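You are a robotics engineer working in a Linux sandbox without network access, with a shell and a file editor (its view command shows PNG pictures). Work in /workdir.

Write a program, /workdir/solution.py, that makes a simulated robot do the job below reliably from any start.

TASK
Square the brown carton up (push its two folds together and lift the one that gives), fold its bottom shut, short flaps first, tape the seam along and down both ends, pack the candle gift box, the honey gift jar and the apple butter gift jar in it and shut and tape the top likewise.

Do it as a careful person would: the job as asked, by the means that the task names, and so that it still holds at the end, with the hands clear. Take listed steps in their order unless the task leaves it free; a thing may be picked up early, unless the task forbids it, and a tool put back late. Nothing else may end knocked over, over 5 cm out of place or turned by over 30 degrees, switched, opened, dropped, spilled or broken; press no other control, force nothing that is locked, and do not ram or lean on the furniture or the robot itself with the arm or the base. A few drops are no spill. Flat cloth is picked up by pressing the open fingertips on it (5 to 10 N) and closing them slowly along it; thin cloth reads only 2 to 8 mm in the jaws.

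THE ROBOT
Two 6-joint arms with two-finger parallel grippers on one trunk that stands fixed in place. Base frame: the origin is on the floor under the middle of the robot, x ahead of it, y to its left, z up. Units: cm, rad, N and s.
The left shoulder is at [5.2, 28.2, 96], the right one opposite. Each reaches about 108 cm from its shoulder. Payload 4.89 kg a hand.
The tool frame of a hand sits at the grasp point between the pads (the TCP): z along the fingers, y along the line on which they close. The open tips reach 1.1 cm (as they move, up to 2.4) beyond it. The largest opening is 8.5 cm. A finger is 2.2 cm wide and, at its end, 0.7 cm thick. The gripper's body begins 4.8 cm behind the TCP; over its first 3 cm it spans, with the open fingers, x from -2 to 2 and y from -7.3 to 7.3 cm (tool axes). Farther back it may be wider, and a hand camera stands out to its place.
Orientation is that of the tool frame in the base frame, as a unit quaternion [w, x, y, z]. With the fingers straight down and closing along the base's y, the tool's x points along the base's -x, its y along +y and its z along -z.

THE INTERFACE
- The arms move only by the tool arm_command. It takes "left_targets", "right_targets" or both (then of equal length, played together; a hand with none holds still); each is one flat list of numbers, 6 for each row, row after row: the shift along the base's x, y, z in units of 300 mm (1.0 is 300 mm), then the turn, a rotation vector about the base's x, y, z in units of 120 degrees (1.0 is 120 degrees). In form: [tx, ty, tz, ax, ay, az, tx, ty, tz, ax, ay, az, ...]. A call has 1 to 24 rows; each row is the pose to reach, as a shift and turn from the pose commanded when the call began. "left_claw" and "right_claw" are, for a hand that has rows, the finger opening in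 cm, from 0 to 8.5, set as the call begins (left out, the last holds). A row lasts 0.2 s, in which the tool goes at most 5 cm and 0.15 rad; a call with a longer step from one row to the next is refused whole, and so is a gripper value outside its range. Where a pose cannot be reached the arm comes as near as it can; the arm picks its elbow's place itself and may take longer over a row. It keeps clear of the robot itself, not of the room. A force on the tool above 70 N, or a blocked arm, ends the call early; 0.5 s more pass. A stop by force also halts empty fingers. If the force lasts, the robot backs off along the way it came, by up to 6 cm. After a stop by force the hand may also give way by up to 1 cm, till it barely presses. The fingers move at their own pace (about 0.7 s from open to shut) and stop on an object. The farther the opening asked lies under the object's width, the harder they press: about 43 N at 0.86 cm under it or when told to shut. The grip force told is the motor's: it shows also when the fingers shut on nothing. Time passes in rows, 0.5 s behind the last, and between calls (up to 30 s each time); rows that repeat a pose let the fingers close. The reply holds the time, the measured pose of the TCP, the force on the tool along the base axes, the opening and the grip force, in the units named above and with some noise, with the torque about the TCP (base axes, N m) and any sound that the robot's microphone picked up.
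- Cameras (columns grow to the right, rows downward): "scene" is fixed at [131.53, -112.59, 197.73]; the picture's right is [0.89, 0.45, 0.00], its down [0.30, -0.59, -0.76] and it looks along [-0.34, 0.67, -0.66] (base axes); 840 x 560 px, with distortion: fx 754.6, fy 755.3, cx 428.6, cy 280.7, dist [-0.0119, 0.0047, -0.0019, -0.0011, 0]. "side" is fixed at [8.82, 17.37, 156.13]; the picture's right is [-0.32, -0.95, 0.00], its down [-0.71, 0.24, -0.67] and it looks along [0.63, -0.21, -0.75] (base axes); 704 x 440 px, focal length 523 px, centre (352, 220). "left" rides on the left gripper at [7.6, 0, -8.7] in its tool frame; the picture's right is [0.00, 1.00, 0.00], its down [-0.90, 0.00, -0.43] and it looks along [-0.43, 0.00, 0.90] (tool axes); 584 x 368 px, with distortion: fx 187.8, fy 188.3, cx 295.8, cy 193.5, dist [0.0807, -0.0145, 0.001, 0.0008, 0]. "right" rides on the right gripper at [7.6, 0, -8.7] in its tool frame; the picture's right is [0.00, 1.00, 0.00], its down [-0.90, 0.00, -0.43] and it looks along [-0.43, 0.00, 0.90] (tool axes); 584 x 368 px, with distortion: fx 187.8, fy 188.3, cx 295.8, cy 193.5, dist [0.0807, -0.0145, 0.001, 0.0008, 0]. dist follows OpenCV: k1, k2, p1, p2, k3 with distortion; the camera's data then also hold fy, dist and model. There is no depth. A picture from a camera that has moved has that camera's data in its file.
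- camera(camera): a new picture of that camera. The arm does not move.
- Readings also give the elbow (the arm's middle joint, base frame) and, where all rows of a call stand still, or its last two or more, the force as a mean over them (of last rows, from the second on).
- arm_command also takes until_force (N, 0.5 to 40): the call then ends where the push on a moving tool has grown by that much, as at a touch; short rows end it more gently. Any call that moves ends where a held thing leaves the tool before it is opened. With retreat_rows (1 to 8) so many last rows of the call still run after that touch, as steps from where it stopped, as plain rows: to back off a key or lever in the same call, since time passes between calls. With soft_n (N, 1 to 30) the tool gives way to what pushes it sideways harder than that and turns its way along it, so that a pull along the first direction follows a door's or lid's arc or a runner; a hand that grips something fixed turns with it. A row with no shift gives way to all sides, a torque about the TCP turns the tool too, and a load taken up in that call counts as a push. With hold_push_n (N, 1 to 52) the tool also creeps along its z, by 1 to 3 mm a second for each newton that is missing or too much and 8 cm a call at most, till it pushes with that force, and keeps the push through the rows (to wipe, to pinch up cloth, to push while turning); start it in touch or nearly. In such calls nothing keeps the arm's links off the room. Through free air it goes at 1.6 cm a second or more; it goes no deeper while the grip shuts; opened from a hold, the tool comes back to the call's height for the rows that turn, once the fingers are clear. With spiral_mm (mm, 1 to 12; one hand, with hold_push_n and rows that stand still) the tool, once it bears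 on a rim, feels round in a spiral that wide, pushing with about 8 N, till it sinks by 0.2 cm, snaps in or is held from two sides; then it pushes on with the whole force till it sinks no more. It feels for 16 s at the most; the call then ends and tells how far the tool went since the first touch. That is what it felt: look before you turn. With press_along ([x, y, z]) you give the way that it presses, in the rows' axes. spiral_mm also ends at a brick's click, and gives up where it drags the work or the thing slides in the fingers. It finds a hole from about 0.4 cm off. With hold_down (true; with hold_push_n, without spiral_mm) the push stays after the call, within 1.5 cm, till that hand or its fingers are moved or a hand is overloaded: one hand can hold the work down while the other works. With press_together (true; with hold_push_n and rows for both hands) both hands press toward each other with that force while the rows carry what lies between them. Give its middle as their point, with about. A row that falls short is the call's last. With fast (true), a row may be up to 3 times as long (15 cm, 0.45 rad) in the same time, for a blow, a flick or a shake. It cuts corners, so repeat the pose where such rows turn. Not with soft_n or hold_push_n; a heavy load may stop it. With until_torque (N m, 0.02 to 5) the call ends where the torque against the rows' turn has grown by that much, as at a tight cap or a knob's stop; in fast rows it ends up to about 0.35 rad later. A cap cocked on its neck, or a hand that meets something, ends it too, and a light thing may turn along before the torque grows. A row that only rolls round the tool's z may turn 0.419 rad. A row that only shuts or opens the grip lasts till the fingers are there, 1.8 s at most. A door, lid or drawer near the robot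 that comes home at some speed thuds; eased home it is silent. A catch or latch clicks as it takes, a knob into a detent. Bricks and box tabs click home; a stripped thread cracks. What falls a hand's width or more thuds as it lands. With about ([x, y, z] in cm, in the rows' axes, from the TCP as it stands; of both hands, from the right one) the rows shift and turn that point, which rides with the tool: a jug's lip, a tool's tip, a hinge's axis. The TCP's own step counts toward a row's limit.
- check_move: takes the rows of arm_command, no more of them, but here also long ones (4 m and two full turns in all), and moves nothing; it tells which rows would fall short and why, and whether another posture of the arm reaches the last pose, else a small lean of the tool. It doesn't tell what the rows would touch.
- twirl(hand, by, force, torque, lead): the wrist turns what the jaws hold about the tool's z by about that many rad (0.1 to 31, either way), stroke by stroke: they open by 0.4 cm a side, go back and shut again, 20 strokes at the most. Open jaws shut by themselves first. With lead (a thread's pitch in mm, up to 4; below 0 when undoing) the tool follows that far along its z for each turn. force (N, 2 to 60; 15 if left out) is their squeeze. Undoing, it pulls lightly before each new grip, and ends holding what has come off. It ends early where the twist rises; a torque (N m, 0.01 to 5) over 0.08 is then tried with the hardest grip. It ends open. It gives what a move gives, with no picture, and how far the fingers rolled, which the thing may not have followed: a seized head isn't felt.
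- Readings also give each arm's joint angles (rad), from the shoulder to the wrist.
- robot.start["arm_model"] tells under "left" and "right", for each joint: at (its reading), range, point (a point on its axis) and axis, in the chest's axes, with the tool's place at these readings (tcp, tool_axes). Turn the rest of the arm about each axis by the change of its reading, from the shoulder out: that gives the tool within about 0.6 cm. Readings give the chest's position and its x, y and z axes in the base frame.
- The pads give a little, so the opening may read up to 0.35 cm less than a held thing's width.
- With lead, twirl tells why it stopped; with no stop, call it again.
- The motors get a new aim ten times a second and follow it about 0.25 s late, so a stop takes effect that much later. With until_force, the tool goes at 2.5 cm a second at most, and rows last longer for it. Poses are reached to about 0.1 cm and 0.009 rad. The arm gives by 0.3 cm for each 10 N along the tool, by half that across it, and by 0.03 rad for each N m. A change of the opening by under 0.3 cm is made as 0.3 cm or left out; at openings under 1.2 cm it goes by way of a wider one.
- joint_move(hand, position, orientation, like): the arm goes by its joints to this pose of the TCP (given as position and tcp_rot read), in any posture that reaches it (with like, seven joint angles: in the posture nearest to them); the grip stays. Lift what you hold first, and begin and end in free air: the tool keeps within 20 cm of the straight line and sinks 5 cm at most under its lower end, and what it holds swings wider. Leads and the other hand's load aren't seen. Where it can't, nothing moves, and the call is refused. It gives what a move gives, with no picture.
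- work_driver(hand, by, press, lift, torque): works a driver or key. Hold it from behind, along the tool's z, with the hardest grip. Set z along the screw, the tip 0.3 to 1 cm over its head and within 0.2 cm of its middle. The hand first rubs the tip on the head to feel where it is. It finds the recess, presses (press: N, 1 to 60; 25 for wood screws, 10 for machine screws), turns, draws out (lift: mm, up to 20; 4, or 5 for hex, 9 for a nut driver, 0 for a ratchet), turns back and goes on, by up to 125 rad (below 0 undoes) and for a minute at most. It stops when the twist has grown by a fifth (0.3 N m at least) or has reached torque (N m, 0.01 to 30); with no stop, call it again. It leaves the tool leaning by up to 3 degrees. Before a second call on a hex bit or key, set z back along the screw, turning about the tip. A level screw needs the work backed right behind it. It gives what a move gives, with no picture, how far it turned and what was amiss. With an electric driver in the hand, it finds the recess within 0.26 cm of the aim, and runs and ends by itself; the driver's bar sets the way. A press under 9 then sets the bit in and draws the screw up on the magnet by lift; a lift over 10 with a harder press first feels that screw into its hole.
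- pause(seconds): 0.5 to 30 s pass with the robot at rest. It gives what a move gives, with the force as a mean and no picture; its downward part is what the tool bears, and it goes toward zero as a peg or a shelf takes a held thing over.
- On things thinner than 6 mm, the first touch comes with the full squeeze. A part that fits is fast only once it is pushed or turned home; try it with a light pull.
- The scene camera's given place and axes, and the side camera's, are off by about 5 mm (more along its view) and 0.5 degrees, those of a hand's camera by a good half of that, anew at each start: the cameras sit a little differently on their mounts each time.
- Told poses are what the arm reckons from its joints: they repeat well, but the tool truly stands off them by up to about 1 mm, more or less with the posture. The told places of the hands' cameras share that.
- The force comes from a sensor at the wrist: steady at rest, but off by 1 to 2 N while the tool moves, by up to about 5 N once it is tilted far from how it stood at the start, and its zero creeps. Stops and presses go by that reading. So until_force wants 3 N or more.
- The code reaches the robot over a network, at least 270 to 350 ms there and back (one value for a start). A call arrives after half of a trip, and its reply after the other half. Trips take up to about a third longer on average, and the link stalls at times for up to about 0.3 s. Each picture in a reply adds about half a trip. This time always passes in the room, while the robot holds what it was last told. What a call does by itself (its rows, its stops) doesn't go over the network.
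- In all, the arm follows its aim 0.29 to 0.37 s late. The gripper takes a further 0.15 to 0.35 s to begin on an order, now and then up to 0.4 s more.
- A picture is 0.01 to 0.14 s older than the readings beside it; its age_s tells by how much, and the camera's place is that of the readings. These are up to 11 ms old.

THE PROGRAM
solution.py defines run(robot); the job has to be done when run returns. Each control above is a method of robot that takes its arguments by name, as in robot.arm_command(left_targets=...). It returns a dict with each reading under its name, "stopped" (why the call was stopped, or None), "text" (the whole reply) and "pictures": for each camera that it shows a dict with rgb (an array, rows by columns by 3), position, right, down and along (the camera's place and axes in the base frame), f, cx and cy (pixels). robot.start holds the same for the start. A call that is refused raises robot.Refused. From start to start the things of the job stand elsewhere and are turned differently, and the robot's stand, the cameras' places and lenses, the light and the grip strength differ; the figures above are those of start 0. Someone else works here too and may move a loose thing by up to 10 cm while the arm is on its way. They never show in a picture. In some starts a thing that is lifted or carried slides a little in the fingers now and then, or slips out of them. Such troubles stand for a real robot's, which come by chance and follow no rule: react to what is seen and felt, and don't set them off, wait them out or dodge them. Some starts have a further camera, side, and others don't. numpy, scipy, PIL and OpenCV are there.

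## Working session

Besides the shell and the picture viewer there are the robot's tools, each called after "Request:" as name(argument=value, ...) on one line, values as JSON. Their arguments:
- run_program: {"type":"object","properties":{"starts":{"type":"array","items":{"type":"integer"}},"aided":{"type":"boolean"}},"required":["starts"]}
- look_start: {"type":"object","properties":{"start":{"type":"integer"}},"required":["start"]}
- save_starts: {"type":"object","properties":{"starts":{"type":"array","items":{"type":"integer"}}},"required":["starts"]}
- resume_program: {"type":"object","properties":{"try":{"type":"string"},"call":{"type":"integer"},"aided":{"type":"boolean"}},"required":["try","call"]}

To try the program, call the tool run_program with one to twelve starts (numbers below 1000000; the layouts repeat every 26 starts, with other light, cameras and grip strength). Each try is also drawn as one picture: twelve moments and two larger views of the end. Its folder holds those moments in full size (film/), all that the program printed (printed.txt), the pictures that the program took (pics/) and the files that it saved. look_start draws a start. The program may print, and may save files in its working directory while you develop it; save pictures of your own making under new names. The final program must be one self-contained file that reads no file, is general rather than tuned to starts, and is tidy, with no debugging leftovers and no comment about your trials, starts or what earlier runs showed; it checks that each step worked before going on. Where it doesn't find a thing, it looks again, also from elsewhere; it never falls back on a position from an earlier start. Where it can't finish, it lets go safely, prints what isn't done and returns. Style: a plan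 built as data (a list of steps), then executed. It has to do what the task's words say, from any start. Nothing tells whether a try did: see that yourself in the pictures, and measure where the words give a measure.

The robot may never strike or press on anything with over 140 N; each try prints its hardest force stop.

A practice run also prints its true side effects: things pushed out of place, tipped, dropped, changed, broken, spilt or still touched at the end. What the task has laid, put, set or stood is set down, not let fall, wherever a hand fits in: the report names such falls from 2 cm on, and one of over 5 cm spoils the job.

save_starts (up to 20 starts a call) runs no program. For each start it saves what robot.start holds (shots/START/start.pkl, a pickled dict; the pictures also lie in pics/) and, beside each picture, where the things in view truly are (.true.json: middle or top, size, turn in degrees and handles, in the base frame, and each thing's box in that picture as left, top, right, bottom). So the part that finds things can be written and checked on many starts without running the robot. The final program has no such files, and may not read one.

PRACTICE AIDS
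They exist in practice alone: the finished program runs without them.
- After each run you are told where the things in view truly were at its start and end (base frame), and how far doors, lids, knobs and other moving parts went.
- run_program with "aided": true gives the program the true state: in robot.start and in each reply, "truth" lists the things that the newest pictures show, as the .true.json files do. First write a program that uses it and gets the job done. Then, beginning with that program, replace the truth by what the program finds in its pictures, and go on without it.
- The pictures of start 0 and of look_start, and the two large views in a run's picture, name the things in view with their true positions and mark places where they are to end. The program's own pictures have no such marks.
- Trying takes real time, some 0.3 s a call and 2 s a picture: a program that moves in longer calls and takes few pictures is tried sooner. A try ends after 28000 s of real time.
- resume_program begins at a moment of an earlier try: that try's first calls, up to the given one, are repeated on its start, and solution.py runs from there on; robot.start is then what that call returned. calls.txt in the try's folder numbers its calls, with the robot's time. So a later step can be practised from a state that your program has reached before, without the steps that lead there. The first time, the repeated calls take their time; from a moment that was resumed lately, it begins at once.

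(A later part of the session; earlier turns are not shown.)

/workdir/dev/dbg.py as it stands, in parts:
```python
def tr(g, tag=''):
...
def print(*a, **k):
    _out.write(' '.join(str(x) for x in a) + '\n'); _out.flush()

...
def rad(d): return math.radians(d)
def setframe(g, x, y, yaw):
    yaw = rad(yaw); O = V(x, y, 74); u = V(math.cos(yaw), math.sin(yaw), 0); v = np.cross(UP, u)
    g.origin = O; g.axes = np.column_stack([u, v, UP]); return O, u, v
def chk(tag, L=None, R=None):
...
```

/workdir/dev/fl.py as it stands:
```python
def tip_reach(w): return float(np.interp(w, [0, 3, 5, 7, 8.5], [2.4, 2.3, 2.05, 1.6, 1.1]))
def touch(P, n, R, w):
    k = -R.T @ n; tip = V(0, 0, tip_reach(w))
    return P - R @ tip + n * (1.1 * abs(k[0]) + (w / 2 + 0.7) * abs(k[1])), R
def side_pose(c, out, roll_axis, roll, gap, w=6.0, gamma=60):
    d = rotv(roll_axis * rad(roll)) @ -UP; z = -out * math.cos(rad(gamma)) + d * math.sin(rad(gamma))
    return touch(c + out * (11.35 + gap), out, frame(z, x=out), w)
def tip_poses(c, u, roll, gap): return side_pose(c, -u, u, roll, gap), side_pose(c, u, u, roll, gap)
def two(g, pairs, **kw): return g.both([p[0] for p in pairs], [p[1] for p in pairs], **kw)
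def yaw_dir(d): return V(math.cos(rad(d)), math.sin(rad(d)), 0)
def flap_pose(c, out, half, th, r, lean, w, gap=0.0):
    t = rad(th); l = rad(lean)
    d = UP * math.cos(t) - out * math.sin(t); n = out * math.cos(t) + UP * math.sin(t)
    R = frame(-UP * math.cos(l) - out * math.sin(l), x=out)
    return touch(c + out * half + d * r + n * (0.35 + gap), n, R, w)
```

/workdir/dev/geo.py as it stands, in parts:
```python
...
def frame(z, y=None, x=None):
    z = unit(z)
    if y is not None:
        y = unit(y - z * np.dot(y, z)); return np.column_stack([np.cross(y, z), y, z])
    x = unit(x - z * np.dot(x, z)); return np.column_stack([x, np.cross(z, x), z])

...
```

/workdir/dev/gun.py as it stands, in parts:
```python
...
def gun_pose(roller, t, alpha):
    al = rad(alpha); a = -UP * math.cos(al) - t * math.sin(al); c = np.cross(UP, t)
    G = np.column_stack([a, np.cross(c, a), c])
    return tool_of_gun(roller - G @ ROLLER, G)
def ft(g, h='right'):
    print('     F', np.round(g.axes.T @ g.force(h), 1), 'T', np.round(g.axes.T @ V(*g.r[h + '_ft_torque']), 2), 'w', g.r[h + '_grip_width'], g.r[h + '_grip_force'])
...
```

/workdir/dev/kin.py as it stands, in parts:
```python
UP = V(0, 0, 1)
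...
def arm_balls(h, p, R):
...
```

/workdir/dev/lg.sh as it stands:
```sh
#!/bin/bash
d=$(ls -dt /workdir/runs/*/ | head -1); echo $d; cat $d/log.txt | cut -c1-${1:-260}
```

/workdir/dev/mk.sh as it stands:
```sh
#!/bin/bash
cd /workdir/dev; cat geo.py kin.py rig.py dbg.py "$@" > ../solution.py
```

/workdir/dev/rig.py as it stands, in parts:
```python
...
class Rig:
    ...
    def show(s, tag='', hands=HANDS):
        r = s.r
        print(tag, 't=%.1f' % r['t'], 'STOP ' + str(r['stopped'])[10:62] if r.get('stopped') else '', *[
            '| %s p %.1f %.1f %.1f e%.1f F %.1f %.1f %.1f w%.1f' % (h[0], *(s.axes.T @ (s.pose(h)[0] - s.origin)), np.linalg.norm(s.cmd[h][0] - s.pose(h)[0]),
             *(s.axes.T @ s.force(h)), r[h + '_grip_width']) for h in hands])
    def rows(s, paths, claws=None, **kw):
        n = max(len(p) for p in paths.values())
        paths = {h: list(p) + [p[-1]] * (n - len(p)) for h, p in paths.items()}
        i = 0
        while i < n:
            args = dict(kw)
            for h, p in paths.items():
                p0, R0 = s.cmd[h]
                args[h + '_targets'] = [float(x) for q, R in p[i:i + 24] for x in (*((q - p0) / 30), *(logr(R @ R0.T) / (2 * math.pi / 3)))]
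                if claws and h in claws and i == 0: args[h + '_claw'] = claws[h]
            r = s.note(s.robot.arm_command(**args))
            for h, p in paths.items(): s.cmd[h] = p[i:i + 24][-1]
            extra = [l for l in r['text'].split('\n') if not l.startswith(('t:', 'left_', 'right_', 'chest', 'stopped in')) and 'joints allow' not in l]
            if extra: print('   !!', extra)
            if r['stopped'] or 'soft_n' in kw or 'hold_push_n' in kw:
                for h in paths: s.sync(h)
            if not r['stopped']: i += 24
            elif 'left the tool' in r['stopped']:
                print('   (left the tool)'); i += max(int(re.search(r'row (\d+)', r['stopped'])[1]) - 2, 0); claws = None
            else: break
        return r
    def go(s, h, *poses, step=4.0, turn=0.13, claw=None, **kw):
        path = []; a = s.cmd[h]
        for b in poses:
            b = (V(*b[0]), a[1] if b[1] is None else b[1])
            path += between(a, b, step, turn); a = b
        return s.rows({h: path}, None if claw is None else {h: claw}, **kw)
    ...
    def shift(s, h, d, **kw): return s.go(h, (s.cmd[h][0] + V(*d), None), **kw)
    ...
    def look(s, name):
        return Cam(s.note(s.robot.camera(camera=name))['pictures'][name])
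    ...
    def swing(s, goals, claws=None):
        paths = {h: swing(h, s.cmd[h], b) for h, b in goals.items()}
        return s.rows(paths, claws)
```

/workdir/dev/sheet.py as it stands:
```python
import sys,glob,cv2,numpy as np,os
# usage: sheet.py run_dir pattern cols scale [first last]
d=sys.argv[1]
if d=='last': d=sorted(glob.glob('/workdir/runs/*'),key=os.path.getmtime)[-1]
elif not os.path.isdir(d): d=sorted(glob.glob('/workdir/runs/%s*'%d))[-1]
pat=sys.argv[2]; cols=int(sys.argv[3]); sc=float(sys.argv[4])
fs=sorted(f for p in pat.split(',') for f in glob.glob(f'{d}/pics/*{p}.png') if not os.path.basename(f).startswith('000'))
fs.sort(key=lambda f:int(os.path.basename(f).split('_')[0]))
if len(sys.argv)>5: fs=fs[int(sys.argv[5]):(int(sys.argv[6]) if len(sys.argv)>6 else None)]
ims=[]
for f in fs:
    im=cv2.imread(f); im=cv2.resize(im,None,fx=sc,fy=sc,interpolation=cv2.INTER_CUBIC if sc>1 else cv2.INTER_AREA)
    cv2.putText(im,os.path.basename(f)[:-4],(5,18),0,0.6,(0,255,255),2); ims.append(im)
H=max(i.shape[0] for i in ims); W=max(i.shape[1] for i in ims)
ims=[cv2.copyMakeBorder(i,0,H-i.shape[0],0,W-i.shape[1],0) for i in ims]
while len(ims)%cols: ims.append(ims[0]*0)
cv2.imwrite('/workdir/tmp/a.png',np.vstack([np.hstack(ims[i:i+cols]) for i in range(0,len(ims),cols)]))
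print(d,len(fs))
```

```bash
cd /workdir/dev; ./lg.sh 150 ; python3 sheet.py last scene,right,side 2 1 -4
```

```text
/workdir/runs/026_start18/
 t=313.4  | l p -3.9 0.0 21.3 e0.3 F -3.3 0.1 11.2 w3.8 | r p 15.1 -0.4 37.8 e0.0 F 6.1 -0.2 -5.2 w2.2
   !! ['heard: rip']
 t=314.9  | l p -3.9 0.0 21.3 e0.3 F -3.0 -0.0 11.0 w3.8 | r p 15.0 -0.4 38.9 e0.2 F 5.5 -0.7 -3.1 w2.2
     F [ 5.5 -0.7 -3.1] T [ 0.16 -0.29  0.2 ] w 2.2 34.4
30 t=316.4  | l p -3.9 0.0 21.3 e0.3 F -2.8 -0.2 11.0 w3.8 | r p 15.0 -0.4 39.3 e0.2 F 3.3 -0.7 -2.0 w2.2
     F [ 3.3 -0.7 -2. ] T [0.21 0.05 0.17] w 2.2 34.9
60 t=317.9  | l p -3.9 0.0 21.3 e0.3 F -2.4 -0.1 11.0 w3.8 | r p 14.7 -0.4 39.5 e0.2 F 3.6 -0.6 -2.9 w2.2
     F [ 3.6 -0.6 -2.9] T [0.05 0.06 0.23] w 2.2 35.0
90 t=319.3  | l p -3.9 0.0 21.3 e0.3 F -2.8 -0.2 10.9 w3.8 | r p 14.4 -0.5 39.7 e0.2 F 5.4 -0.0 -2.2 w2.2
     F [ 5.4 -0.  -2.2] T [ 0.11 -0.26  0.26] w 2.2 35.0
   !! ['heard: rip']
9 t=321.1  | l p -3.9 0.0 21.3 e0.3 F -2.4 -0.2 10.8 w3.8 | r p 12.0 -0.4 40.0 e0.5 F 2.8 -0.5 3.3 w2.2
     F [ 2.8 -0.5  3.3] T [0.11 0.42 0.25] w 2.2 35.0
   T  wall 89.9 bot - 90 90 90 top - -0 1 1 c [64.5, -7.3, 87.1] -44.0 90 
   !! ['heard: rip']
6 t=323.2  | l p -3.9 0.0 21.3 e0.3 F -2.1 -0.0 10.7 w3.8 | r p 9.0 -0.5 40.0 e0.5 F 2.9 -0.1 3.8 w2.2
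     F [ 2.9 -0.1  3.8] T [0.04 0.44 0.28] w 2.2 34.6
   T  wall 89.9 bot - 90 90 90 top - -0 1 1 c [64.5, -7.3, 87.1] -44.0 90 
   !! ['heard: rip']
3 t=325.2  | l p -3.9 0.0 21.3 e0.3 F -2.3 -0.0 11.0 w3.8 | r p 5.9 -0.5 40.0 e0.5 F 3.2 -0.1 2.8 w2.2
     F [ 3.2 -0.1  2.8] T [0.2  0.47 0.29] w 2.2 34.7
   T  wall 89.9 bot - 90 90 90 top - -0 1 1 c [64.5, -7.3, 87.1] -44.0 90 
 t=327.9  | l p -3.9 0.0 23.7 e0.3 F 1.1 -0.5 -1.2 w3.7 | r p 6.0 -0.5 40.0 e0.5 F 3.0 -0.3 3.2 w2.2
   T  wall 89.9 bot - 90 90 90 top - -0 1 1 c [64.5, -7.3, 87.1] -44.0 90 
 t=330.3  | l p -28.9 10.0 28.7 e0.3 F 1.1 -0.4 -0.6 w3.7 | r p 5.9 -0.5 39.9 e0.5 F 2.6 -0.7 3.1 w2.2
   T  wall 89.9 bot - 90 90 90 top - -0 1 1 c [64.5, -7.3, 87.1] -44.0 90 
   !! ['heard: rip']
0 t=332.1  | l p -28.8 10.0 28.7 e0.3 F 1.3 -0.6 -0.5 w3.7 | r p 1.2 -0.5 40.2 e0.5 F 3.5 -0.6 4.4 w2.2
     F [ 3.5 -0.6  4.4] T [0.11 0.4  0.3 ] w 2.2 34.0
   T  wall 89.9 bot - 90 90 90 top - -0 1 1 c [64.5, -7.3, 87.1] -44.0 90 
   !! ['heard: rip']
-4 t=334.7  | l p -28.8 10.0 28.7 e0.3 F 1.2 -0.7 -0.6 w3.7 | r p -7.9 -0.5 39.8 e0.5 F 2.7 -1.0 3.4 w2.2
     F [ 2.7 -1.   3.4] T [ 0.25 -0.02  0.28] w 2.2 35.5
   T  wall 89.9 bot - 90 90 90 top - -0 1 1 c [64.5, -7.3, 87.1] -44.0 90 
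   !! ['heard: rip']
-8 t=337.3  | l p -28.8 10.0 28.7 e0.3 F 1.5 -0.8 -0.4 w3.7 | r p -17.0 -0.5 38.0 e0.4 F 3.4 -1.6 3.0 w2.2
     F [ 3.4 -1.6  3. ] T [ 0.13 -0.26  0.41] w 2.2 34.8
   T  wall 89.9 bot - 90 90 90 top - -0 1 1 c [64.5, -7.3, 87.1] -44.0 90 
   !! ['heard: rip']
-11 t=339.6  | l p -28.8 10.0 28.7 e0.3 F 1.5 -0.6 -0.6 w3.7 | r p -23.0 -0.4 35.9 e0.2 F 1.9 -1.5 -2.1 w2.2
     F [ 1.9 -1.5 -2.1] T [0.14 0.55 0.45] w 2.2 34.8
   T  wall 89.9 bot - 90 90 90 top - -0? 1 1 c [64.8, -7.6, 87.1] -44.0 90 
/workdir/runs/026_start18 4
```

View /workdir/tmp/a.png

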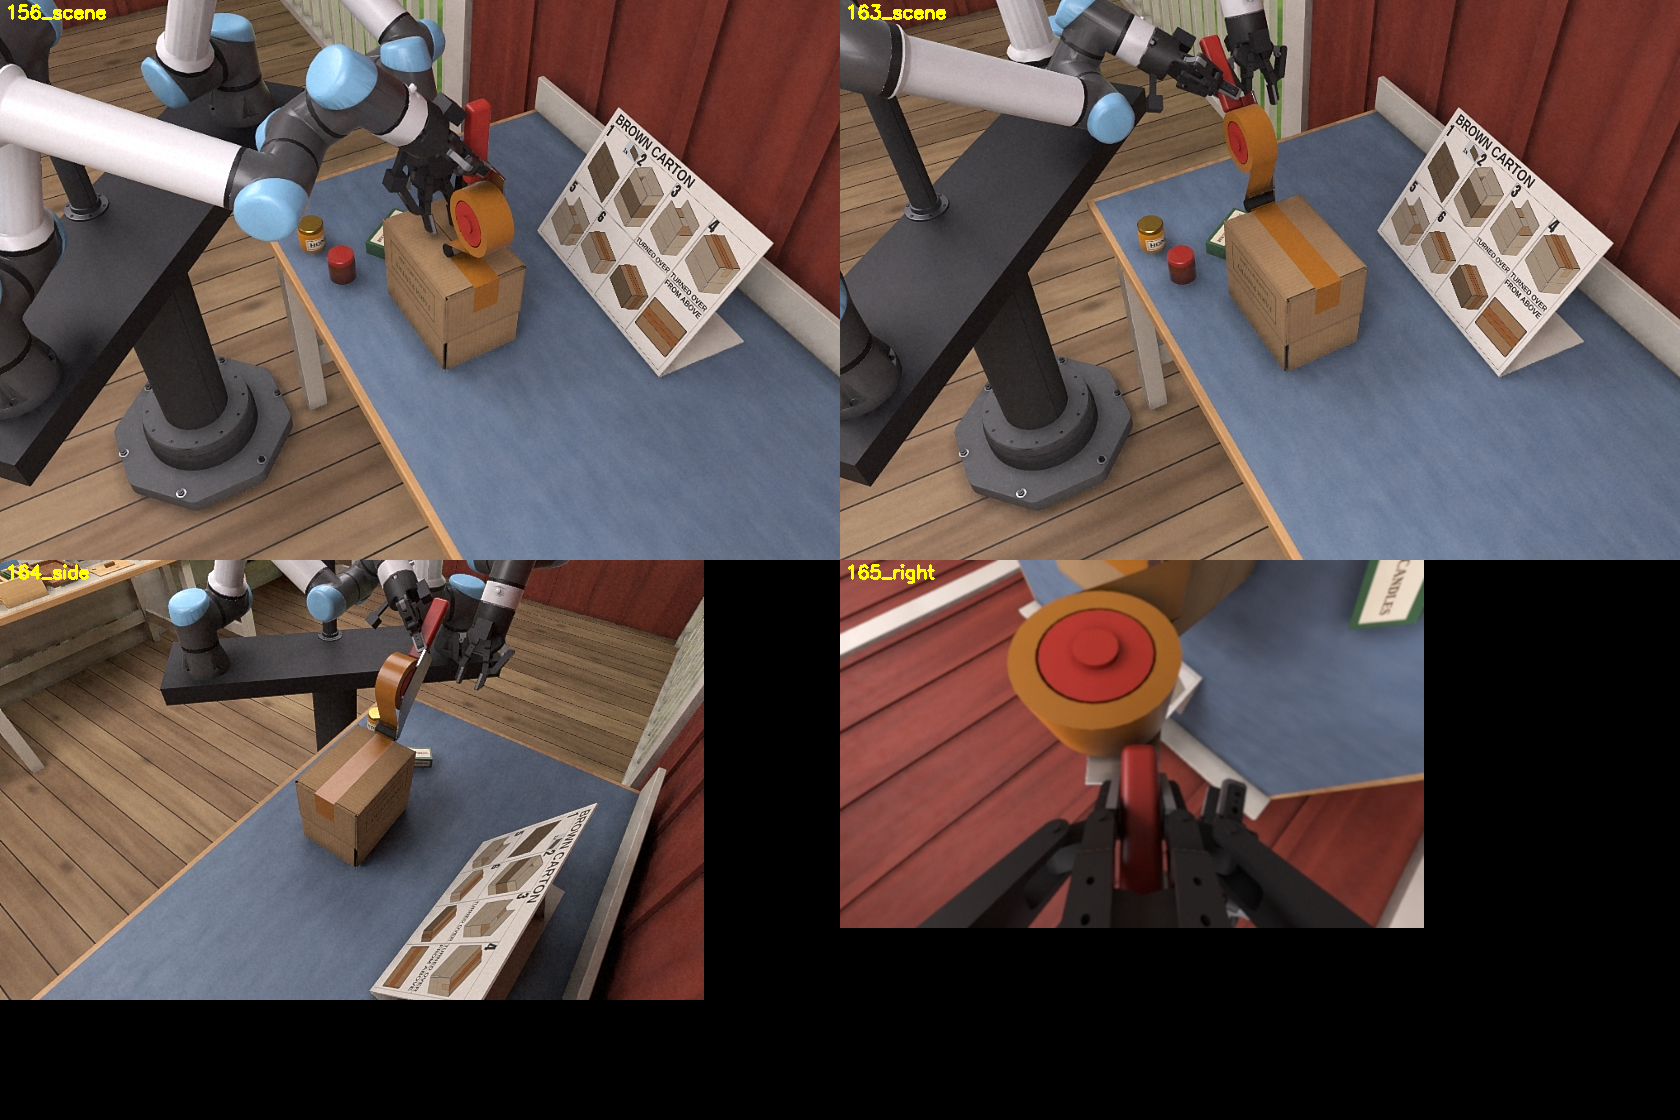

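```bash
cd /workdir/dev; cat > e11.py <<'E'
def run(robot):
    g = Rig(robot); O, u, v = setframe(g, 69.9, -1.8, -44)
    top = 18.85; r = 1.25
    def at(x, z, al=0): return gun_pose(O + u * x + UP * z, -u, al)
    g.cmd['right'] = at(3, top + r - 0.5)
    R = frame(-UP * math.cos(rad(30)) - v * math.sin(rad(30)), x=v)
    P = touch(O + v * 5.8 + UP * top, UP, R, 7)
    for x, z, al in ((3, 20, 0), (-5, 20, 30), (-12.6, 13, 62)): chk(x, P, at(x, z, al))
    g.swing({'left': (P[0] + v * 8 + UP * 4 - u * 6, R)}, claws={'left': 7})
    g.go('left', (P[0] + UP * 1.5, R)); g.show()
    g.go('left', (P[0] - UP * 0.7, R), step=0.3); g.show()
    for x, al in ((-4, 30), (-10, 62)):
        g.go('right', at(x, top + r - 0.55, al), step=1.2); g.show(x); ft(g)
    def corner(x0, a, pen): return x0 + (r - pen) * math.cos(rad(a)), top + (r - pen) * math.sin(rad(a))
    for a, pen in ((90, 0.5), (120, 0.35), (150, 0.3), (180, 0.3)):
        g.go('right', at(*corner(-11.35, a, pen), 62), step=0.25); g.show(a); ft(g)
    for z in (2, 4, 6):
        g.go('right', at(-12.3, top - z, 62), step=0.5); g.show(z); ft(g)
    g.look('side'); g.look('right'); tr(g)
    for al in (55, 50, 45, 40, 35, 30):
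        g.go('right', at(-12.3 - max(0, 50 - al) * 0.035, top - 6, al), step=0.8); g.show(al); ft(g)
    g.shift('right', -u * 5, step=0.5); g.show(); ft(g)
    g.look('scene'); g.look('side'); g.look('right'); tr(g)
E
./mk.sh gun.py fl.py e11.py; tail -11 ../runs/026_start18/calls.txt | tr '\n' ';'
```

```text
114 325.2 s arm_command;115 325.6 s camera;116 327.9 s arm_command;117 330.3 s arm_command;118 332.1 s arm_command;119 334.7 s arm_command;120 337.3 s arm_command;121 339.6 s arm_command;122 340.0 s camera;123 340.5 s camera;124 341.0 s camera;
```

Request:
resume_program(try="026_start18", call=117, aided=true)

```text
start 18: the program ran to its end; ended at 369 s after 24 calls; force stops 0; side effects: gift carton back bottom is still touched; gift gun is still touched; picture: runs/027_start18/film.png
truly, at the start (base frame, cm): brown carton middle [72.0, -9.8, 74.2], turned -39.0 degrees; candle gift box middle [52.3, 15.0, 75.6], turned 80.0 degrees; brown carton inside top [68.8, -13.6, 81.8], turned -39.0 degrees; honey gift jar middle [37.5, 8.6, 77.0], turned 74.0 degrees; apple butter gift jar middle [46.7, 2.0, 77.0], turned -151.0 degrees; brown carton left bottom flap middle [63.6, -14.5, 74.8], turned to 0.0 degrees (shut 90.0, open 0.0); brown carton front bottom flap middle [66.0, -17.0, 74.2], turned to 0.0 degrees (shut 90.0, open 0.0); brown carton left top flap middle [75.0, -0.6, 74.8], turned to 0.0 degrees (shut 90.0, open 0.0); brown carton back bottom flap middle [77.6, -26.5, 75.1], turned to 0.0 degrees (shut 90.0, open 0.0); brown carton front top flap middle [77.9, -2.5, 74.2], turned to 0.0 degrees (shut 90.0, open 0.0); brown carton left wall middle [69.3, -7.5, 74.8], turned to 2.0 degrees (shut 90.0, open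 0.0); brown carton right bottom flap middle [80.6, -28.5, 74.4], turned to -0.0 degrees (shut 90.0, open 0.0); leaflet middle [102.3, 16.4, 87.3], turned -49.0 degrees
truly, at the end (base frame, cm): brown carton middle [64.5, -7.2, 87.1], turned -44.0 degrees; candle gift box middle [52.3, 15.0, 75.6], turned 80.0 degrees; brown carton inside top [69.9, -1.7, 92.1], turned -44.0 degrees; honey gift jar middle [37.5, 8.6, 77.0], turned 74.0 degrees; apple butter gift jar middle [46.7, 2.0, 77.0], turned -151.0 degrees; brown carton back bottom flap middle [72.6, 1.0, 92.7], turned to 90.3 degrees (shut 90.0, open 0.0); brown carton back wall middle [75.2, 3.8, 87.1], turned to 90.1 degrees (shut 90.0, open 0.0); red tape gun middle [60.5, 7.1, 110.6], turned -47.0 degrees; brown carton right bottom flap middle [75.2, -6.9, 92.3], turned to 90.0 degrees (shut 90.0, open 0.0); brown carton left bottom flap middle [64.6, 3.4, 92.3], turned to 90.0 degrees (shut 90.0, open 0.0); brown carton front bottom flap middle [67.2, -4.5, 92.7], turned to 90.3 degrees (shut 90.0, open 0.0); brown carton right wall middle [77.9, -9.5, 87.1], turned to 89.9 degrees (shut 90.0, open 0.0); brown carton left wall middle [61.9, 6.1, 87.1], turned to 89.9 degrees (shut 90.0, open 0.0); brown carton back top flap middle [75.2, 3.7, 77.8], turned to 1.3 degrees (shut 90.0, open 0.0); brown carton right top flap middle [77.9, -9.5, 78.2], turned to -0.0 degrees (shut 90.0, open 0.0); brown carton left top flap middle [61.9, 6.1, 78.2], turned to -0.0 degrees (shut 90.0, open 0.0)
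truly, parts that move: brown carton left bottom flap turns from 90 (shut) to 0 (open) degrees: 0 at the start, 0 to 90 on the way, 90 at the end; brown carton front bottom flap turns from 90 (shut) to 0 (open) degrees: 0 at the start, 0 to 90.3 on the way, 90.3 at the end; brown carton left top flap turns from 90 (shut) to 0 (open) degrees: 0 at the start, 0 to 0 on the way, -0 at the end; brown carton back bottom flap turns from 90 (shut) to 0 (open) degrees: 0 at the start, 0 to 90.3 on the way, 90.3 at the end; brown carton front top flap turns from 90 (shut) to 0 (open) degrees: 0 at the start, 0 to 1.3 on the way, 0.8 at the end; brown carton left wall turns from 90 (shut) to 0 (open) degrees: 2 at the start, 2 to 89.9 on the way, 89.9 at the end; brown carton right bottom flap turns from 90 (shut) to 0 (open) degrees: -0 at the start, -0 to 90 on the way, 90 at the end; brown carton back wall turns from 90 (shut) to 0 (open) degrees: 90.1 at the start, 90.1 to 90.1 on the way, 90.1 at the end
```

```bash
cd /workdir/dev; ./lg.sh 150 | grep -v '^     F'; python3 sheet.py last scene,right,side 3 0.8 -5
```

```text
/workdir/runs/027_start18/
   chk 3 l q[ 0.2  0.9  0.8  1.4  1.1 -2.2] reach 6.2 low 22.5 r q[ 0.2  0.3  1.5  2.5  1.1 -0.5] reach 22.7 low 35.9 gap 14.3
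   chk -5 l q[ 0.2  0.9  0.8  1.4  1.1 -2.2] reach 6.2 low 22.5 r q[ 0.6  0.3  1.7  2.9  1.8 -0.5] reach 28.1 low 36.1 gap 10.7
   chk -12.6 l q[ 0.2  0.9  0.8  1.4  1.1 -2.2] reach 6.2 low 22.5 r q[ 1.   0.7  1.7  3.4  2.4 -0.8] reach 26.8 low 18.8 gap 0.1
 t=335.5  | l p 0.0 6.5 22.3 e0.1 F -0.8 1.1 -1.5 w7.0 | r p 6.0 -0.5 39.9 e0.5 F 2.1 -0.6 3.7 w2.2
 t=338.1  | l p -0.0 6.6 20.7 e0.6 F -1.3 -0.4 12.3 w7.1 | r p 5.9 -0.5 39.9 e0.5 F 2.4 0.1 3.6 w2.2
   !! ['heard: rip, rip, rip']
-4 t=342.0  | l p -0.0 6.7 20.7 e0.6 F -1.1 0.2 12.3 w7.1 | r p -11.4 -0.5 38.8 e0.5 F 2.7 -0.8 3.0 w2.2
   !! ['right hand out of reach, approached as far as the arm can: row 8 (row 8: the arm would meet the other arm; short by 1.0 cm and 0.035 rad)', 'h
-10 t=344.6  | l p -0.0 6.7 20.7 e0.6 F -1.3 1.0 12.2 w7.1 | r p -19.0 -0.5 35.5 e8.1 F 3.6 -2.5 7.0 w2.2
   !! ['right hand out of reach, approached as far as the arm can: row 3 (row 3: the arm would meet the other arm; short by 0.5 cm and 0.0 rad)']
90 t=346.2  | l p -0.0 6.7 20.7 e0.6 F -1.4 1.0 12.1 w7.1 | r p -19.1 -0.6 35.6 e9.1 F 3.6 -1.7 6.5 w2.2
   !! ['right hand out of reach, approached as far as the arm can: row 2 (row 2: the arm would meet the other arm; short by 0.4 cm and 0.0 rad)']
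120 t=347.6  | l p -0.0 6.7 20.7 e0.6 F -1.4 0.7 12.3 w7.1 | r p -19.1 -0.6 35.6 e9.5 F 3.6 -1.9 6.6 w2.2
   !! ['right hand out of reach, approached as far as the arm can: row 2 (row 2: the arm would meet the other arm; short by 0.5 cm and 0.0 rad)']
150 t=349.0  | l p -0.0 6.7 20.7 e0.6 F -1.4 1.0 12.1 w7.1 | r p -19.1 -0.6 35.6 e10.0 F 3.6 -2.0 6.4 w2.2
   !! ['right hand out of reach, approached as far as the arm can: row 2 (row 2: the arm would meet the other arm; short by 0.4 cm and 0.0 rad)']
180 t=350.4  | l p -0.0 6.7 20.7 e0.6 F -1.3 1.1 12.4 w7.1 | r p -19.2 -0.5 35.5 e10.2 F 3.4 -1.4 7.8 w2.2
   !! ['right hand out of reach, approached as far as the arm can: row 1 (row 1: the arm would meet the other arm; short by 0.5 cm and 0.0 rad)']
2 t=351.6  | l p -0.0 6.7 20.7 e0.6 F -1.0 0.9 11.9 w7.1 | r p -19.2 -0.5 35.5 e11.2 F 2.7 -1.3 7.9 w2.2
   !! ['right hand out of reach, approached as far as the arm can: row 1 (row 1: the arm would meet the other arm; short by 0.5 cm and 0.0 rad)']
4 t=352.8  | l p -0.0 6.7 20.7 e0.6 F -1.3 1.0 12.2 w7.1 | r p -19.2 -0.5 35.5 e12.5 F 2.5 -1.4 7.8 w2.2
   !! ['right hand out of reach, approached as far as the arm can: row 1 (row 1: the arm would meet the other arm; short by 0.5 cm and 0.0 rad)']
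6 t=353.9  | l p -0.0 6.7 20.7 e0.6 F -1.3 0.7 12.2 w7.1 | r p -19.2 -0.5 35.5 e13.9 F 2.4 -1.5 7.7 w2.2
   T  wall 89.9 bot 90 90 90 90 top -0 -0 1? 1 c [64.5, -7.3, 87.1] -44.0 90 
55 t=356.7  | l p -0.0 6.7 20.7 e0.6 F -1.7 0.9 12.5 w7.1 | r p -17.6 -0.5 37.2 e13.8 F 2.4 -1.7 2.8 w2.2
   !! ['heard: rip']
50 t=358.2  | l p -0.0 6.7 20.7 e0.6 F -1.8 0.7 12.3 w7.1 | r p -16.3 -0.5 38.2 e13.7 F 1.5 -1.0 0.3 w2.2
45 t=359.8  | l p 0.0 6.7 20.7 e0.6 F -1.8 0.7 12.3 w7.1 | r p -15.0 -0.5 39.2 e13.6 F 1.3 -0.9 -4.2 w2.2
40 t=361.3  | l p 0.0 6.7 20.7 e0.6 F -1.8 0.7 12.5 w7.1 | r p -13.8 -0.4 40.1 e13.6 F 1.4 -0.7 -4.2 w2.2
35 t=362.9  | l p -0.0 6.7 20.7 e0.6 F -1.5 0.7 12.6 w7.1 | r p -12.4 -0.4 41.0 e13.6 F 1.3 -0.7 -4.7 w2.2
30 t=364.3  | l p -0.0 6.7 20.7 e0.6 F -1.8 0.8 12.4 w7.1 | r p -11.0 -0.5 41.7 e13.6 F 1.0 -0.7 -4.5 w2.2
 t=367.4  | l p -0.0 6.7 20.7 e0.6 F -1.1 0.6 12.3 w7.1 | r p -16.0 -0.5 41.7 e13.6 F 1.8 -1.0 -4.4 w2.2
   T  wall 89.9 bot 90 90 90 90 top -0 -0 1 1 c [64.5, -7.2, 87.1] -44.0 90 
/workdir/runs/027_start18 5
```

View /workdir/tmp/a.png

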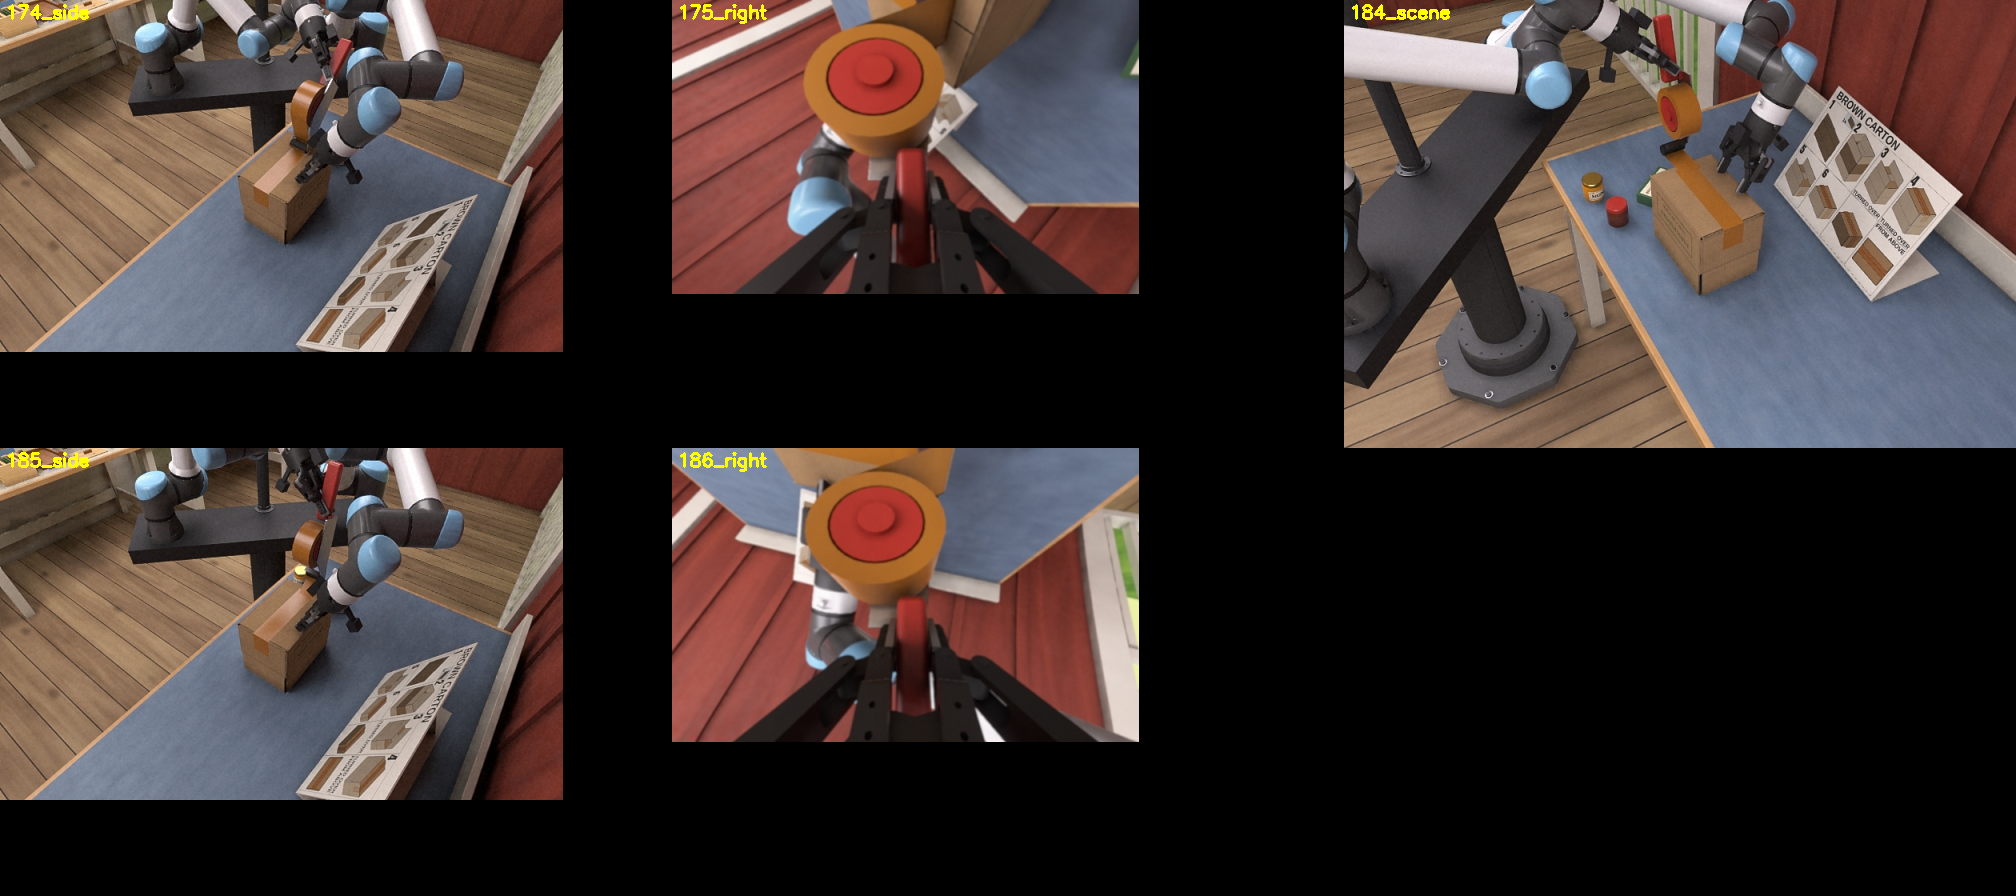

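```bash
cd /workdir/dev; cat > lib.sh <<'E'
#!/bin/bash
cd /workdir/dev; cat geo.py kin.py rig.py dbg.py "$@" | sed "s/^_out = open('log.txt', 'w')/_out = sys.stdout/" > /workdir/tmp/lib.py
E
chmod +x lib.sh; ./lib.sh gun.py fl.py; cd ../tmp; python3 - <<'E'
from lib import *
class G: pass
O,u,v=setframe(G(),69.9,-1.8,-44); top=18.85
def at(x, z, al=0): return gun_pose(O + u * x + UP * z, -u, al)
def pin(lv,lu,x):
    R = frame(-UP - v * math.tan(rad(lv))+u*math.tan(rad(lu)), x=v)
    return touch(O + v * 5.8 +u*x+ UP * top, UP, R, 7)
P=pin(30,0,0)
for al,x in((44,-6.6),(46,-7),(48,-7.4)):
    print(np.round(np.column_stack([u,v,UP]).T@(at(x,19.6,al)[0]-O),1)); chk(al,P,at(x,19.6,al))
a=arm_balls('left',*P)[0]; b=arm_balls('right',*at(-7,19.6,46))[0]
D=np.linalg.norm(a[:, None, :3] - b[None, :, :3], axis=2) - a[:, None, 3] - b[None, :, 3]; print(np.unravel_index(D.argmin(),D.shape))
for args in((45,0,0),(50,0,-3),(45,20,-3),(55,0,0)):
    chk(args,pin(*args),at(-12.6,19,58)); chk(args,pin(*args),at(-12.6,13,58))
E
```

```text
[-18.1  -0.4  36.1]
   chk 44 l q[ 0.2  0.9  0.8  1.4  1.1 -2.2] reach 6.2 low 22.5 r q[ 0.8  0.4  1.7  3.1  2.1 -0.6] reach 28.7 low 34.3 gap 4.6
[-19.1  -0.4  35.7]
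   chk 46 l q[ 0.2  0.9  0.8  1.4  1.1 -2.2] reach 6.2 low 22.5 r q[ 0.8  0.4  1.7  3.1  2.1 -0.6] reach 28.7 low 33.7 gap 3.7
[-20.   -0.4  35.3]
   chk 48 l q[ 0.2  0.9  0.8  1.4  1.1 -2.2] reach 6.2 low 22.5 r q[ 0.8  0.4  1.7  3.1  2.1 -0.7] reach 28.6 low 32.7 gap 2.9
(np.int64(2), np.int64(15))
   chk (45, 0, 0) l q[ 0.2  1.   0.6  1.1  1.  -2.3] reach 3.8 low 19.4 r q[ 1.   0.6  1.7  3.2  2.4 -0.7] reach 26.7 low 27.2 gap -1.7
   chk (45, 0, 0) l q[ 0.2  1.   0.6  1.1  1.  -2.3] reach 3.8 low 19.4 r q[ 1.   0.7  1.7  3.4  2.4 -0.7] reach 27.5 low 21.2 gap -0.3
   chk (50, 0, -3) l q[ 0.1  1.   0.7  1.1  0.9 -2.4] reach 5.4 low 18.3 r q[ 1.   0.6  1.7  3.2  2.4 -0.7] reach 26.7 low 27.2 gap -0.7
   chk (50, 0, -3) l q[ 0.1  1.   0.7  1.1  0.9 -2.4] reach 5.4 low 18.3 r q[ 1.   0.7  1.7  3.4  2.4 -0.7] reach 27.5 low 21.2 gap 1.3
   chk (45, 20, -3) l q[ 0.1  0.7  1.2  1.6  0.8 -2.5] reach 13.2 low 21.0 r q[ 1.   0.6  1.7  3.2  2.4 -0.7] reach 26.7 low 27.2 gap 1.4
   chk (45, 20, -3) l q[ 0.1  0.7  1.2  1.6  0.8 -2.5] reach 13.2 low 21.0 r q[ 1.   0.7  1.7  3.4  2.4 -0.7] reach 27.5 low 21.2 gap 3.5
   chk (55, 0, 0) l q[ 0.1  1.1  0.4  0.9  0.9 -2.5] reach 1.9 low 17.1 r q[ 1.   0.6  1.7  3.2  2.4 -0.7] reach 26.7 low 27.2 gap -1.6
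   chk (55, 0, 0) l q[ 0.1  1.1  0.4  0.9  0.9 -2.5] reach 1.9 low 17.1 r q[ 1.   0.7  1.7  3.4  2.4 -0.7] reach 27.5 low 21.2 gap -1.0
```

```bash
cd /workdir/tmp; python3 - <<'E'
from lib import *
class G: pass
O,u,v=setframe(G(),69.9,-1.8,-44); top=18.85
def at(x, z, al=0): return gun_pose(O + u * x + UP * z, -u, al)
def pin(lv,lu,x):
    R = frame(-UP - v * math.tan(rad(lv))+u*math.tan(rad(lu)), x=v)
    return touch(O + v * 5.8 +u*x+ UP * top, UP, R, 0)
for args in((45,35,-3),(50,45,-3),(55,50,0),(55,55,-4)):
    chk(args,pin(*args),at(-12.6,19,56)); chk(args,pin(*args),at(-12.6,13,56)); chk(args,pin(*args),at(-12.6,13,30))
E
```

```text
   chk (45, 35, -3) l q[ 0.1  0.6  1.4  1.9  0.7 -2.6] reach 19.7 low 20.6 r q[ 1.   0.6  1.7  3.2  2.3 -0.7] reach 26.9 low 28.3 gap 3.2
   chk (45, 35, -3) l q[ 0.1  0.6  1.4  1.9  0.7 -2.6] reach 19.7 low 20.6 r q[ 1.   0.7  1.7  3.3  2.3 -0.7] reach 27.9 low 22.3 gap 5.3
   chk (45, 35, -3) l q[ 0.1  0.6  1.4  1.9  0.7 -2.6] reach 19.7 low 20.6 r q[ 0.7  0.4  1.8  3.   1.9 -0.4] reach 30.1 low 30.3 gap 13.4
   chk (50, 45, -3) l q[ 0.   0.6  1.5  2.1  0.6 -2.6] reach 22.5 low 19.4 r q[ 1.   0.6  1.7  3.2  2.3 -0.7] reach 26.9 low 28.3 gap 3.7
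   chk (50, 45, -3) l q[ 0.   0.6  1.5  2.1  0.6 -2.6] reach 22.5 low 19.4 r q[ 1.   0.7  1.7  3.3  2.3 -0.7] reach 27.9 low 22.3 gap 5.4
   chk (50, 45, -3) l q[ 0.   0.6  1.5  2.1  0.6 -2.6] reach 22.5 low 19.4 r q[ 0.7  0.4  1.8  3.   1.9 -0.4] reach 30.1 low 30.3 gap 12.9
   chk (55, 50, 0) l q[ 0.   0.7  1.4  2.1  0.5 -2.7] reach 20.4 low 18.7 r q[ 1.   0.6  1.7  3.2  2.3 -0.7] reach 26.9 low 28.3 gap 2.8
   chk (55, 50, 0) l q[ 0.   0.7  1.4  2.1  0.5 -2.7] reach 20.4 low 18.7 r q[ 1.   0.7  1.7  3.3  2.3 -0.7] reach 27.9 low 22.3 gap 4.6
   chk (55, 50, 0) l q[ 0.   0.7  1.4  2.1  0.5 -2.7] reach 20.4 low 18.7 r q[ 0.7  0.4  1.8  3.   1.9 -0.4] reach 30.1 low 30.3 gap 12.8
   chk (55, 55, -4) l q[-0.   0.6  1.7  2.3  0.5 -2.7] reach 26.3 low 18.2 r q[ 1.   0.6  1.7  3.2  2.3 -0.7] reach 26.9 low 28.3 gap 4.3
   chk (55, 55, -4) l q[-0.   0.6  1.7  2.3  0.5 -2.7] reach 26.3 low 18.2 r q[ 1.   0.7  1.7  3.3  2.3 -0.7] reach 27.9 low 22.3 gap 5.7
   chk (55, 55, -4) l q[-0.   0.6  1.7  2.3  0.5 -2.7] reach 26.3 low 18.2 r q[ 0.7  0.4  1.8  3.   1.9 -0.4] reach 30.1 low 30.3 gap 12.9
```

```bash
cd /workdir/dev
sed -i "s/if r\['stopped'\] or 'soft_n' in kw/if r['stopped'] or 'out of reach' in r['text'] or 'soft_n' in kw/" rig.py
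cat > e11.py <<'E'
def run(robot):
    g = Rig(robot); O, u, v = setframe(g, 69.9, -1.8, -44)
    top = 18.85; r = 1.25
    def at(x, z, al=0): return gun_pose(O + u * x + UP * z, -u, al)
    g.cmd['right'] = at(3, top + r - 0.5)
    R = frame(-UP - v * math.tan(rad(55)) + u * math.tan(rad(50)), x=v)
    P = touch(O + v * 5.8 - u * 4 + UP * top, UP, R, 0)
    g.swing({'left': (P[0] + v * 8 + UP * 4 - u * 6, R)}, claws={'left': 0})
    g.go('left', (P[0] + UP * 1.5, R)); g.show()
    g.go('left', (P[0] - UP * 0.9, R), step=0.3); g.show()
    for x, al in ((-4, 20), (-10, 35)):
        g.go('right', at(x, top + r - 0.55, al), step=1.2); g.show(x); ft(g)
    def corner(x0, a, pen): return x0 + (r - pen) * math.cos(rad(a)), top + (r - pen) * math.sin(rad(a))
    for a, pen, al in ((90, 0.5, 35), (120, 0.35, 40), (150, 0.3, 45), (180, 0.3, 50)):
        g.go('right', at(*corner(-11.35, a, pen), al), step=0.25); g.show(a); ft(g)
    for z in (1.5, 4, 6):
        g.go('right', at(-12.3, top - z, 56), step=0.5); g.show(z); ft(g)
    g.look('side'); g.look('right'); tr(g)
    for al in (50, 45, 40, 35, 30):
        g.go('right', at(-12.3 - max(0, 50 - al) * 0.035, top - 6, al), step=0.8); g.show(al); ft(g)
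    g.shift('right', -u * 5, step=0.5); g.show(); ft(g)
    g.look('scene'); g.look('side'); g.look('right'); tr(g)
E
./mk.sh gun.py fl.py e11.py
```

```text
(no output)
```

Request:
resume_program(try="026_start18", call=117, aided=true)

```text
start 18: the program ran to its end; ended at 376 s after 23 calls; force stops 0; side effects: gift carton back bottom is still touched; gift gun is still touched; picture: runs/028_start18/film.png
truly, at the start (base frame, cm): brown carton middle [72.0, -9.8, 74.2], turned -39.0 degrees; candle gift box middle [52.3, 15.0, 75.6], turned 80.0 degrees; brown carton inside top [68.8, -13.6, 81.8], turned -39.0 degrees; honey gift jar middle [37.5, 8.6, 77.0], turned 74.0 degrees; apple butter gift jar middle [46.7, 2.0, 77.0], turned -151.0 degrees; brown carton left bottom flap middle [63.6, -14.5, 74.8], turned to 0.0 degrees (shut 90.0, open 0.0); brown carton front bottom flap middle [66.0, -17.0, 74.2], turned to 0.0 degrees (shut 90.0, open 0.0); brown carton left top flap middle [75.0, -0.6, 74.8], turned to 0.0 degrees (shut 90.0, open 0.0); brown carton back bottom flap middle [77.6, -26.5, 75.1], turned to 0.0 degrees (shut 90.0, open 0.0); brown carton front top flap middle [77.9, -2.5, 74.2], turned to 0.0 degrees (shut 90.0, open 0.0); brown carton left wall middle [69.3, -7.5, 74.8], turned to 2.0 degrees (shut 90.0, open 0.0); brown carton right bottom flap middle [80.6, -28.5, 74.4], turned to -0.0 degrees (shut 90.0, open 0.0); leaflet middle [102.3, 16.4, 87.3], turned -49.0 degrees
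truly, at the end (base frame, cm): brown carton middle [64.6, -7.2, 87.1], turned -44.0 degrees; candle gift box middle [52.3, 15.0, 75.6], turned 80.0 degrees; brown carton inside top [69.9, -1.7, 92.1], turned -44.0 degrees; honey gift jar middle [37.5, 8.6, 77.0], turned 74.0 degrees; apple butter gift jar middle [46.7, 2.0, 77.0], turned -151.0 degrees; brown carton back bottom flap middle [72.6, 1.0, 92.7], turned to 90.3 degrees (shut 90.0, open 0.0); brown carton left bottom flap middle [64.6, 3.4, 92.3], turned to 90.0 degrees (shut 90.0, open 0.0); red tape gun middle [54.8, 12.8, 101.6], turned -45.0 degrees; brown carton back wall middle [75.3, 3.8, 87.1], turned to 90.1 degrees (shut 90.0, open 0.0); brown carton left wall middle [61.9, 6.1, 87.1], turned to 89.9 degrees (shut 90.0, open 0.0); brown carton front bottom flap middle [67.2, -4.5, 92.7], turned to 90.2 degrees (shut 90.0, open 0.0); brown carton right bottom flap middle [75.2, -6.9, 92.3], turned to 90.0 degrees (shut 90.0, open 0.0); brown carton back top flap middle [75.2, 3.7, 77.8], turned to 1.5 degrees (shut 90.0, open 0.0); brown carton left top flap middle [61.9, 6.1, 78.2], turned to -0.0 degrees (shut 90.0, open 0.0); brown carton right wall middle [77.9, -9.5, 87.1], turned to 89.9 degrees (shut 90.0, open 0.0); brown carton front top flap middle [64.6, -7.2, 77.8], turned to 0.7 degrees (shut 90.0, open 0.0)
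truly, parts that move: brown carton left bottom flap turns from 90 (shut) to 0 (open) degrees: 0 at the start, 0 to 90 on the way, 90 at the end; brown carton front bottom flap turns from 90 (shut) to 0 (open) degrees: 0 at the start, 0 to 90.3 on the way, 90.2 at the end; brown carton left top flap turns from 90 (shut) to 0 (open) degrees: 0 at the start, 0 to 0 on the way, -0 at the end; brown carton back bottom flap turns from 90 (shut) to 0 (open) degrees: 0 at the start, 0 to 90.3 on the way, 90.3 at the end; brown carton front top flap turns from 90 (shut) to 0 (open) degrees: 0 at the start, 0 to 1.2 on the way, 0.7 at the end; brown carton left wall turns from 90 (shut) to 0 (open) degrees: 2 at the start, 2 to 89.9 on the way, 89.9 at the end; brown carton right bottom flap turns from 90 (shut) to 0 (open) degrees: -0 at the start, -0 to 90 on the way, 90 at the end; brown carton right wall turns from 90 (shut) to 0 (open) degrees: 89.9 at the start, 89.9 to 89.9 on the way, 89.9 at the end
```

```bash
cd /workdir/dev; ./lg.sh 150 | grep -v '^     F' | sed 's/| l p[^F]*/l /'; python3 sheet.py last scene,right,side 3 0.8 -5
```

```text
/workdir/runs/028_start18/
 t=336.4  l F 0.0 1.7 -3.5 w0.0 | r p 6.0 -0.5 39.9 e0.5 F 2.2 -0.3 4.1 w2.2
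 t=339.0  l F -1.9 0.1 14.0 w0.0 | r p 5.9 -0.5 39.9 e0.5 F 2.3 0.2 3.3 w2.2
   !! ['heard: rip, rip']
-4 t=342.4  l F -1.0 0.9 13.5 w0.0 | r p -8.0 -0.5 39.8 e0.5 F 3.2 -0.6 5.4 w2.2
   !! ['heard: rip, rip']
-10 t=345.4  l F -1.2 1.1 13.5 w0.0 | r p -19.0 -0.5 38.0 e0.4 F 3.1 -1.0 3.1 w2.2
90 t=347.7  l F -1.8 1.2 14.2 w0.0 | r p -20.4 -0.5 37.7 e0.2 F 2.0 -1.0 -3.8 w2.2
120 t=350.5  l F -1.5 1.1 14.0 w0.0 | r p -22.4 -0.5 37.0 e0.3 F 2.3 -1.2 -3.7 w2.2
150 t=353.2  l F -1.3 1.0 13.7 w0.0 | r p -24.2 -0.5 35.7 e0.2 F 2.2 -1.7 -3.8 w2.2
180 t=356.1  l F -1.5 1.3 13.8 w0.0 | r p -25.7 -0.5 34.1 e0.2 F 1.7 -1.7 -3.8 w2.2
1.5 t=358.4  l F -1.5 1.7 13.9 w0.0 | r p -27.2 -0.4 31.2 e0.2 F 1.7 -1.7 -3.2 w2.2
4 t=360.4  l F -1.4 1.6 13.9 w0.0 | r p -27.3 -0.5 28.7 e0.3 F 2.2 -1.7 -3.6 w2.2
6 t=362.2  l F -1.0 1.4 13.8 w0.0 | r p -27.2 -0.4 26.7 e0.2 F 1.9 -1.7 -3.4 w2.2
   T  wall 89.9 bot 90 90 90 90 top -0 -0? 1 2 c [64.6, -7.2, 87.1] -44.0 90 
50 t=364.9  l F -1.5 1.6 13.8 w0.0 | r p -25.7 -0.5 28.1 e0.2 F 1.9 -1.7 -4.4 w2.2
45 t=366.5  l F -1.6 1.5 13.9 w0.0 | r p -24.5 -0.5 29.2 e0.2 F 1.6 -1.5 -4.3 w2.2
40 t=368.1  l F -1.4 1.4 13.7 w0.0 | r p -23.2 -0.5 30.2 e0.3 F 1.5 -1.0 -4.0 w2.2
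35 t=369.8  l F -1.0 1.5 13.8 w0.0 | r p -21.8 -0.4 31.0 e0.2 F 1.1 -0.9 -4.5 w2.2
30 t=371.2  l F -1.4 2.0 13.7 w0.0 | r p -20.5 -0.5 31.8 e0.4 F -1.9 -1.0 -2.9 w2.2
 t=374.2  l F -1.1 1.3 13.8 w0.0 | r p -25.4 -0.4 31.8 e0.2 F 2.5 -1.5 -4.0 w2.2
   T  wall 89.9 bot 90 90 90 90 top -0 -0? 1 2 c [64.6, -7.2, 87.1] -44.0 90 
/workdir/runs/028_start18 5
```

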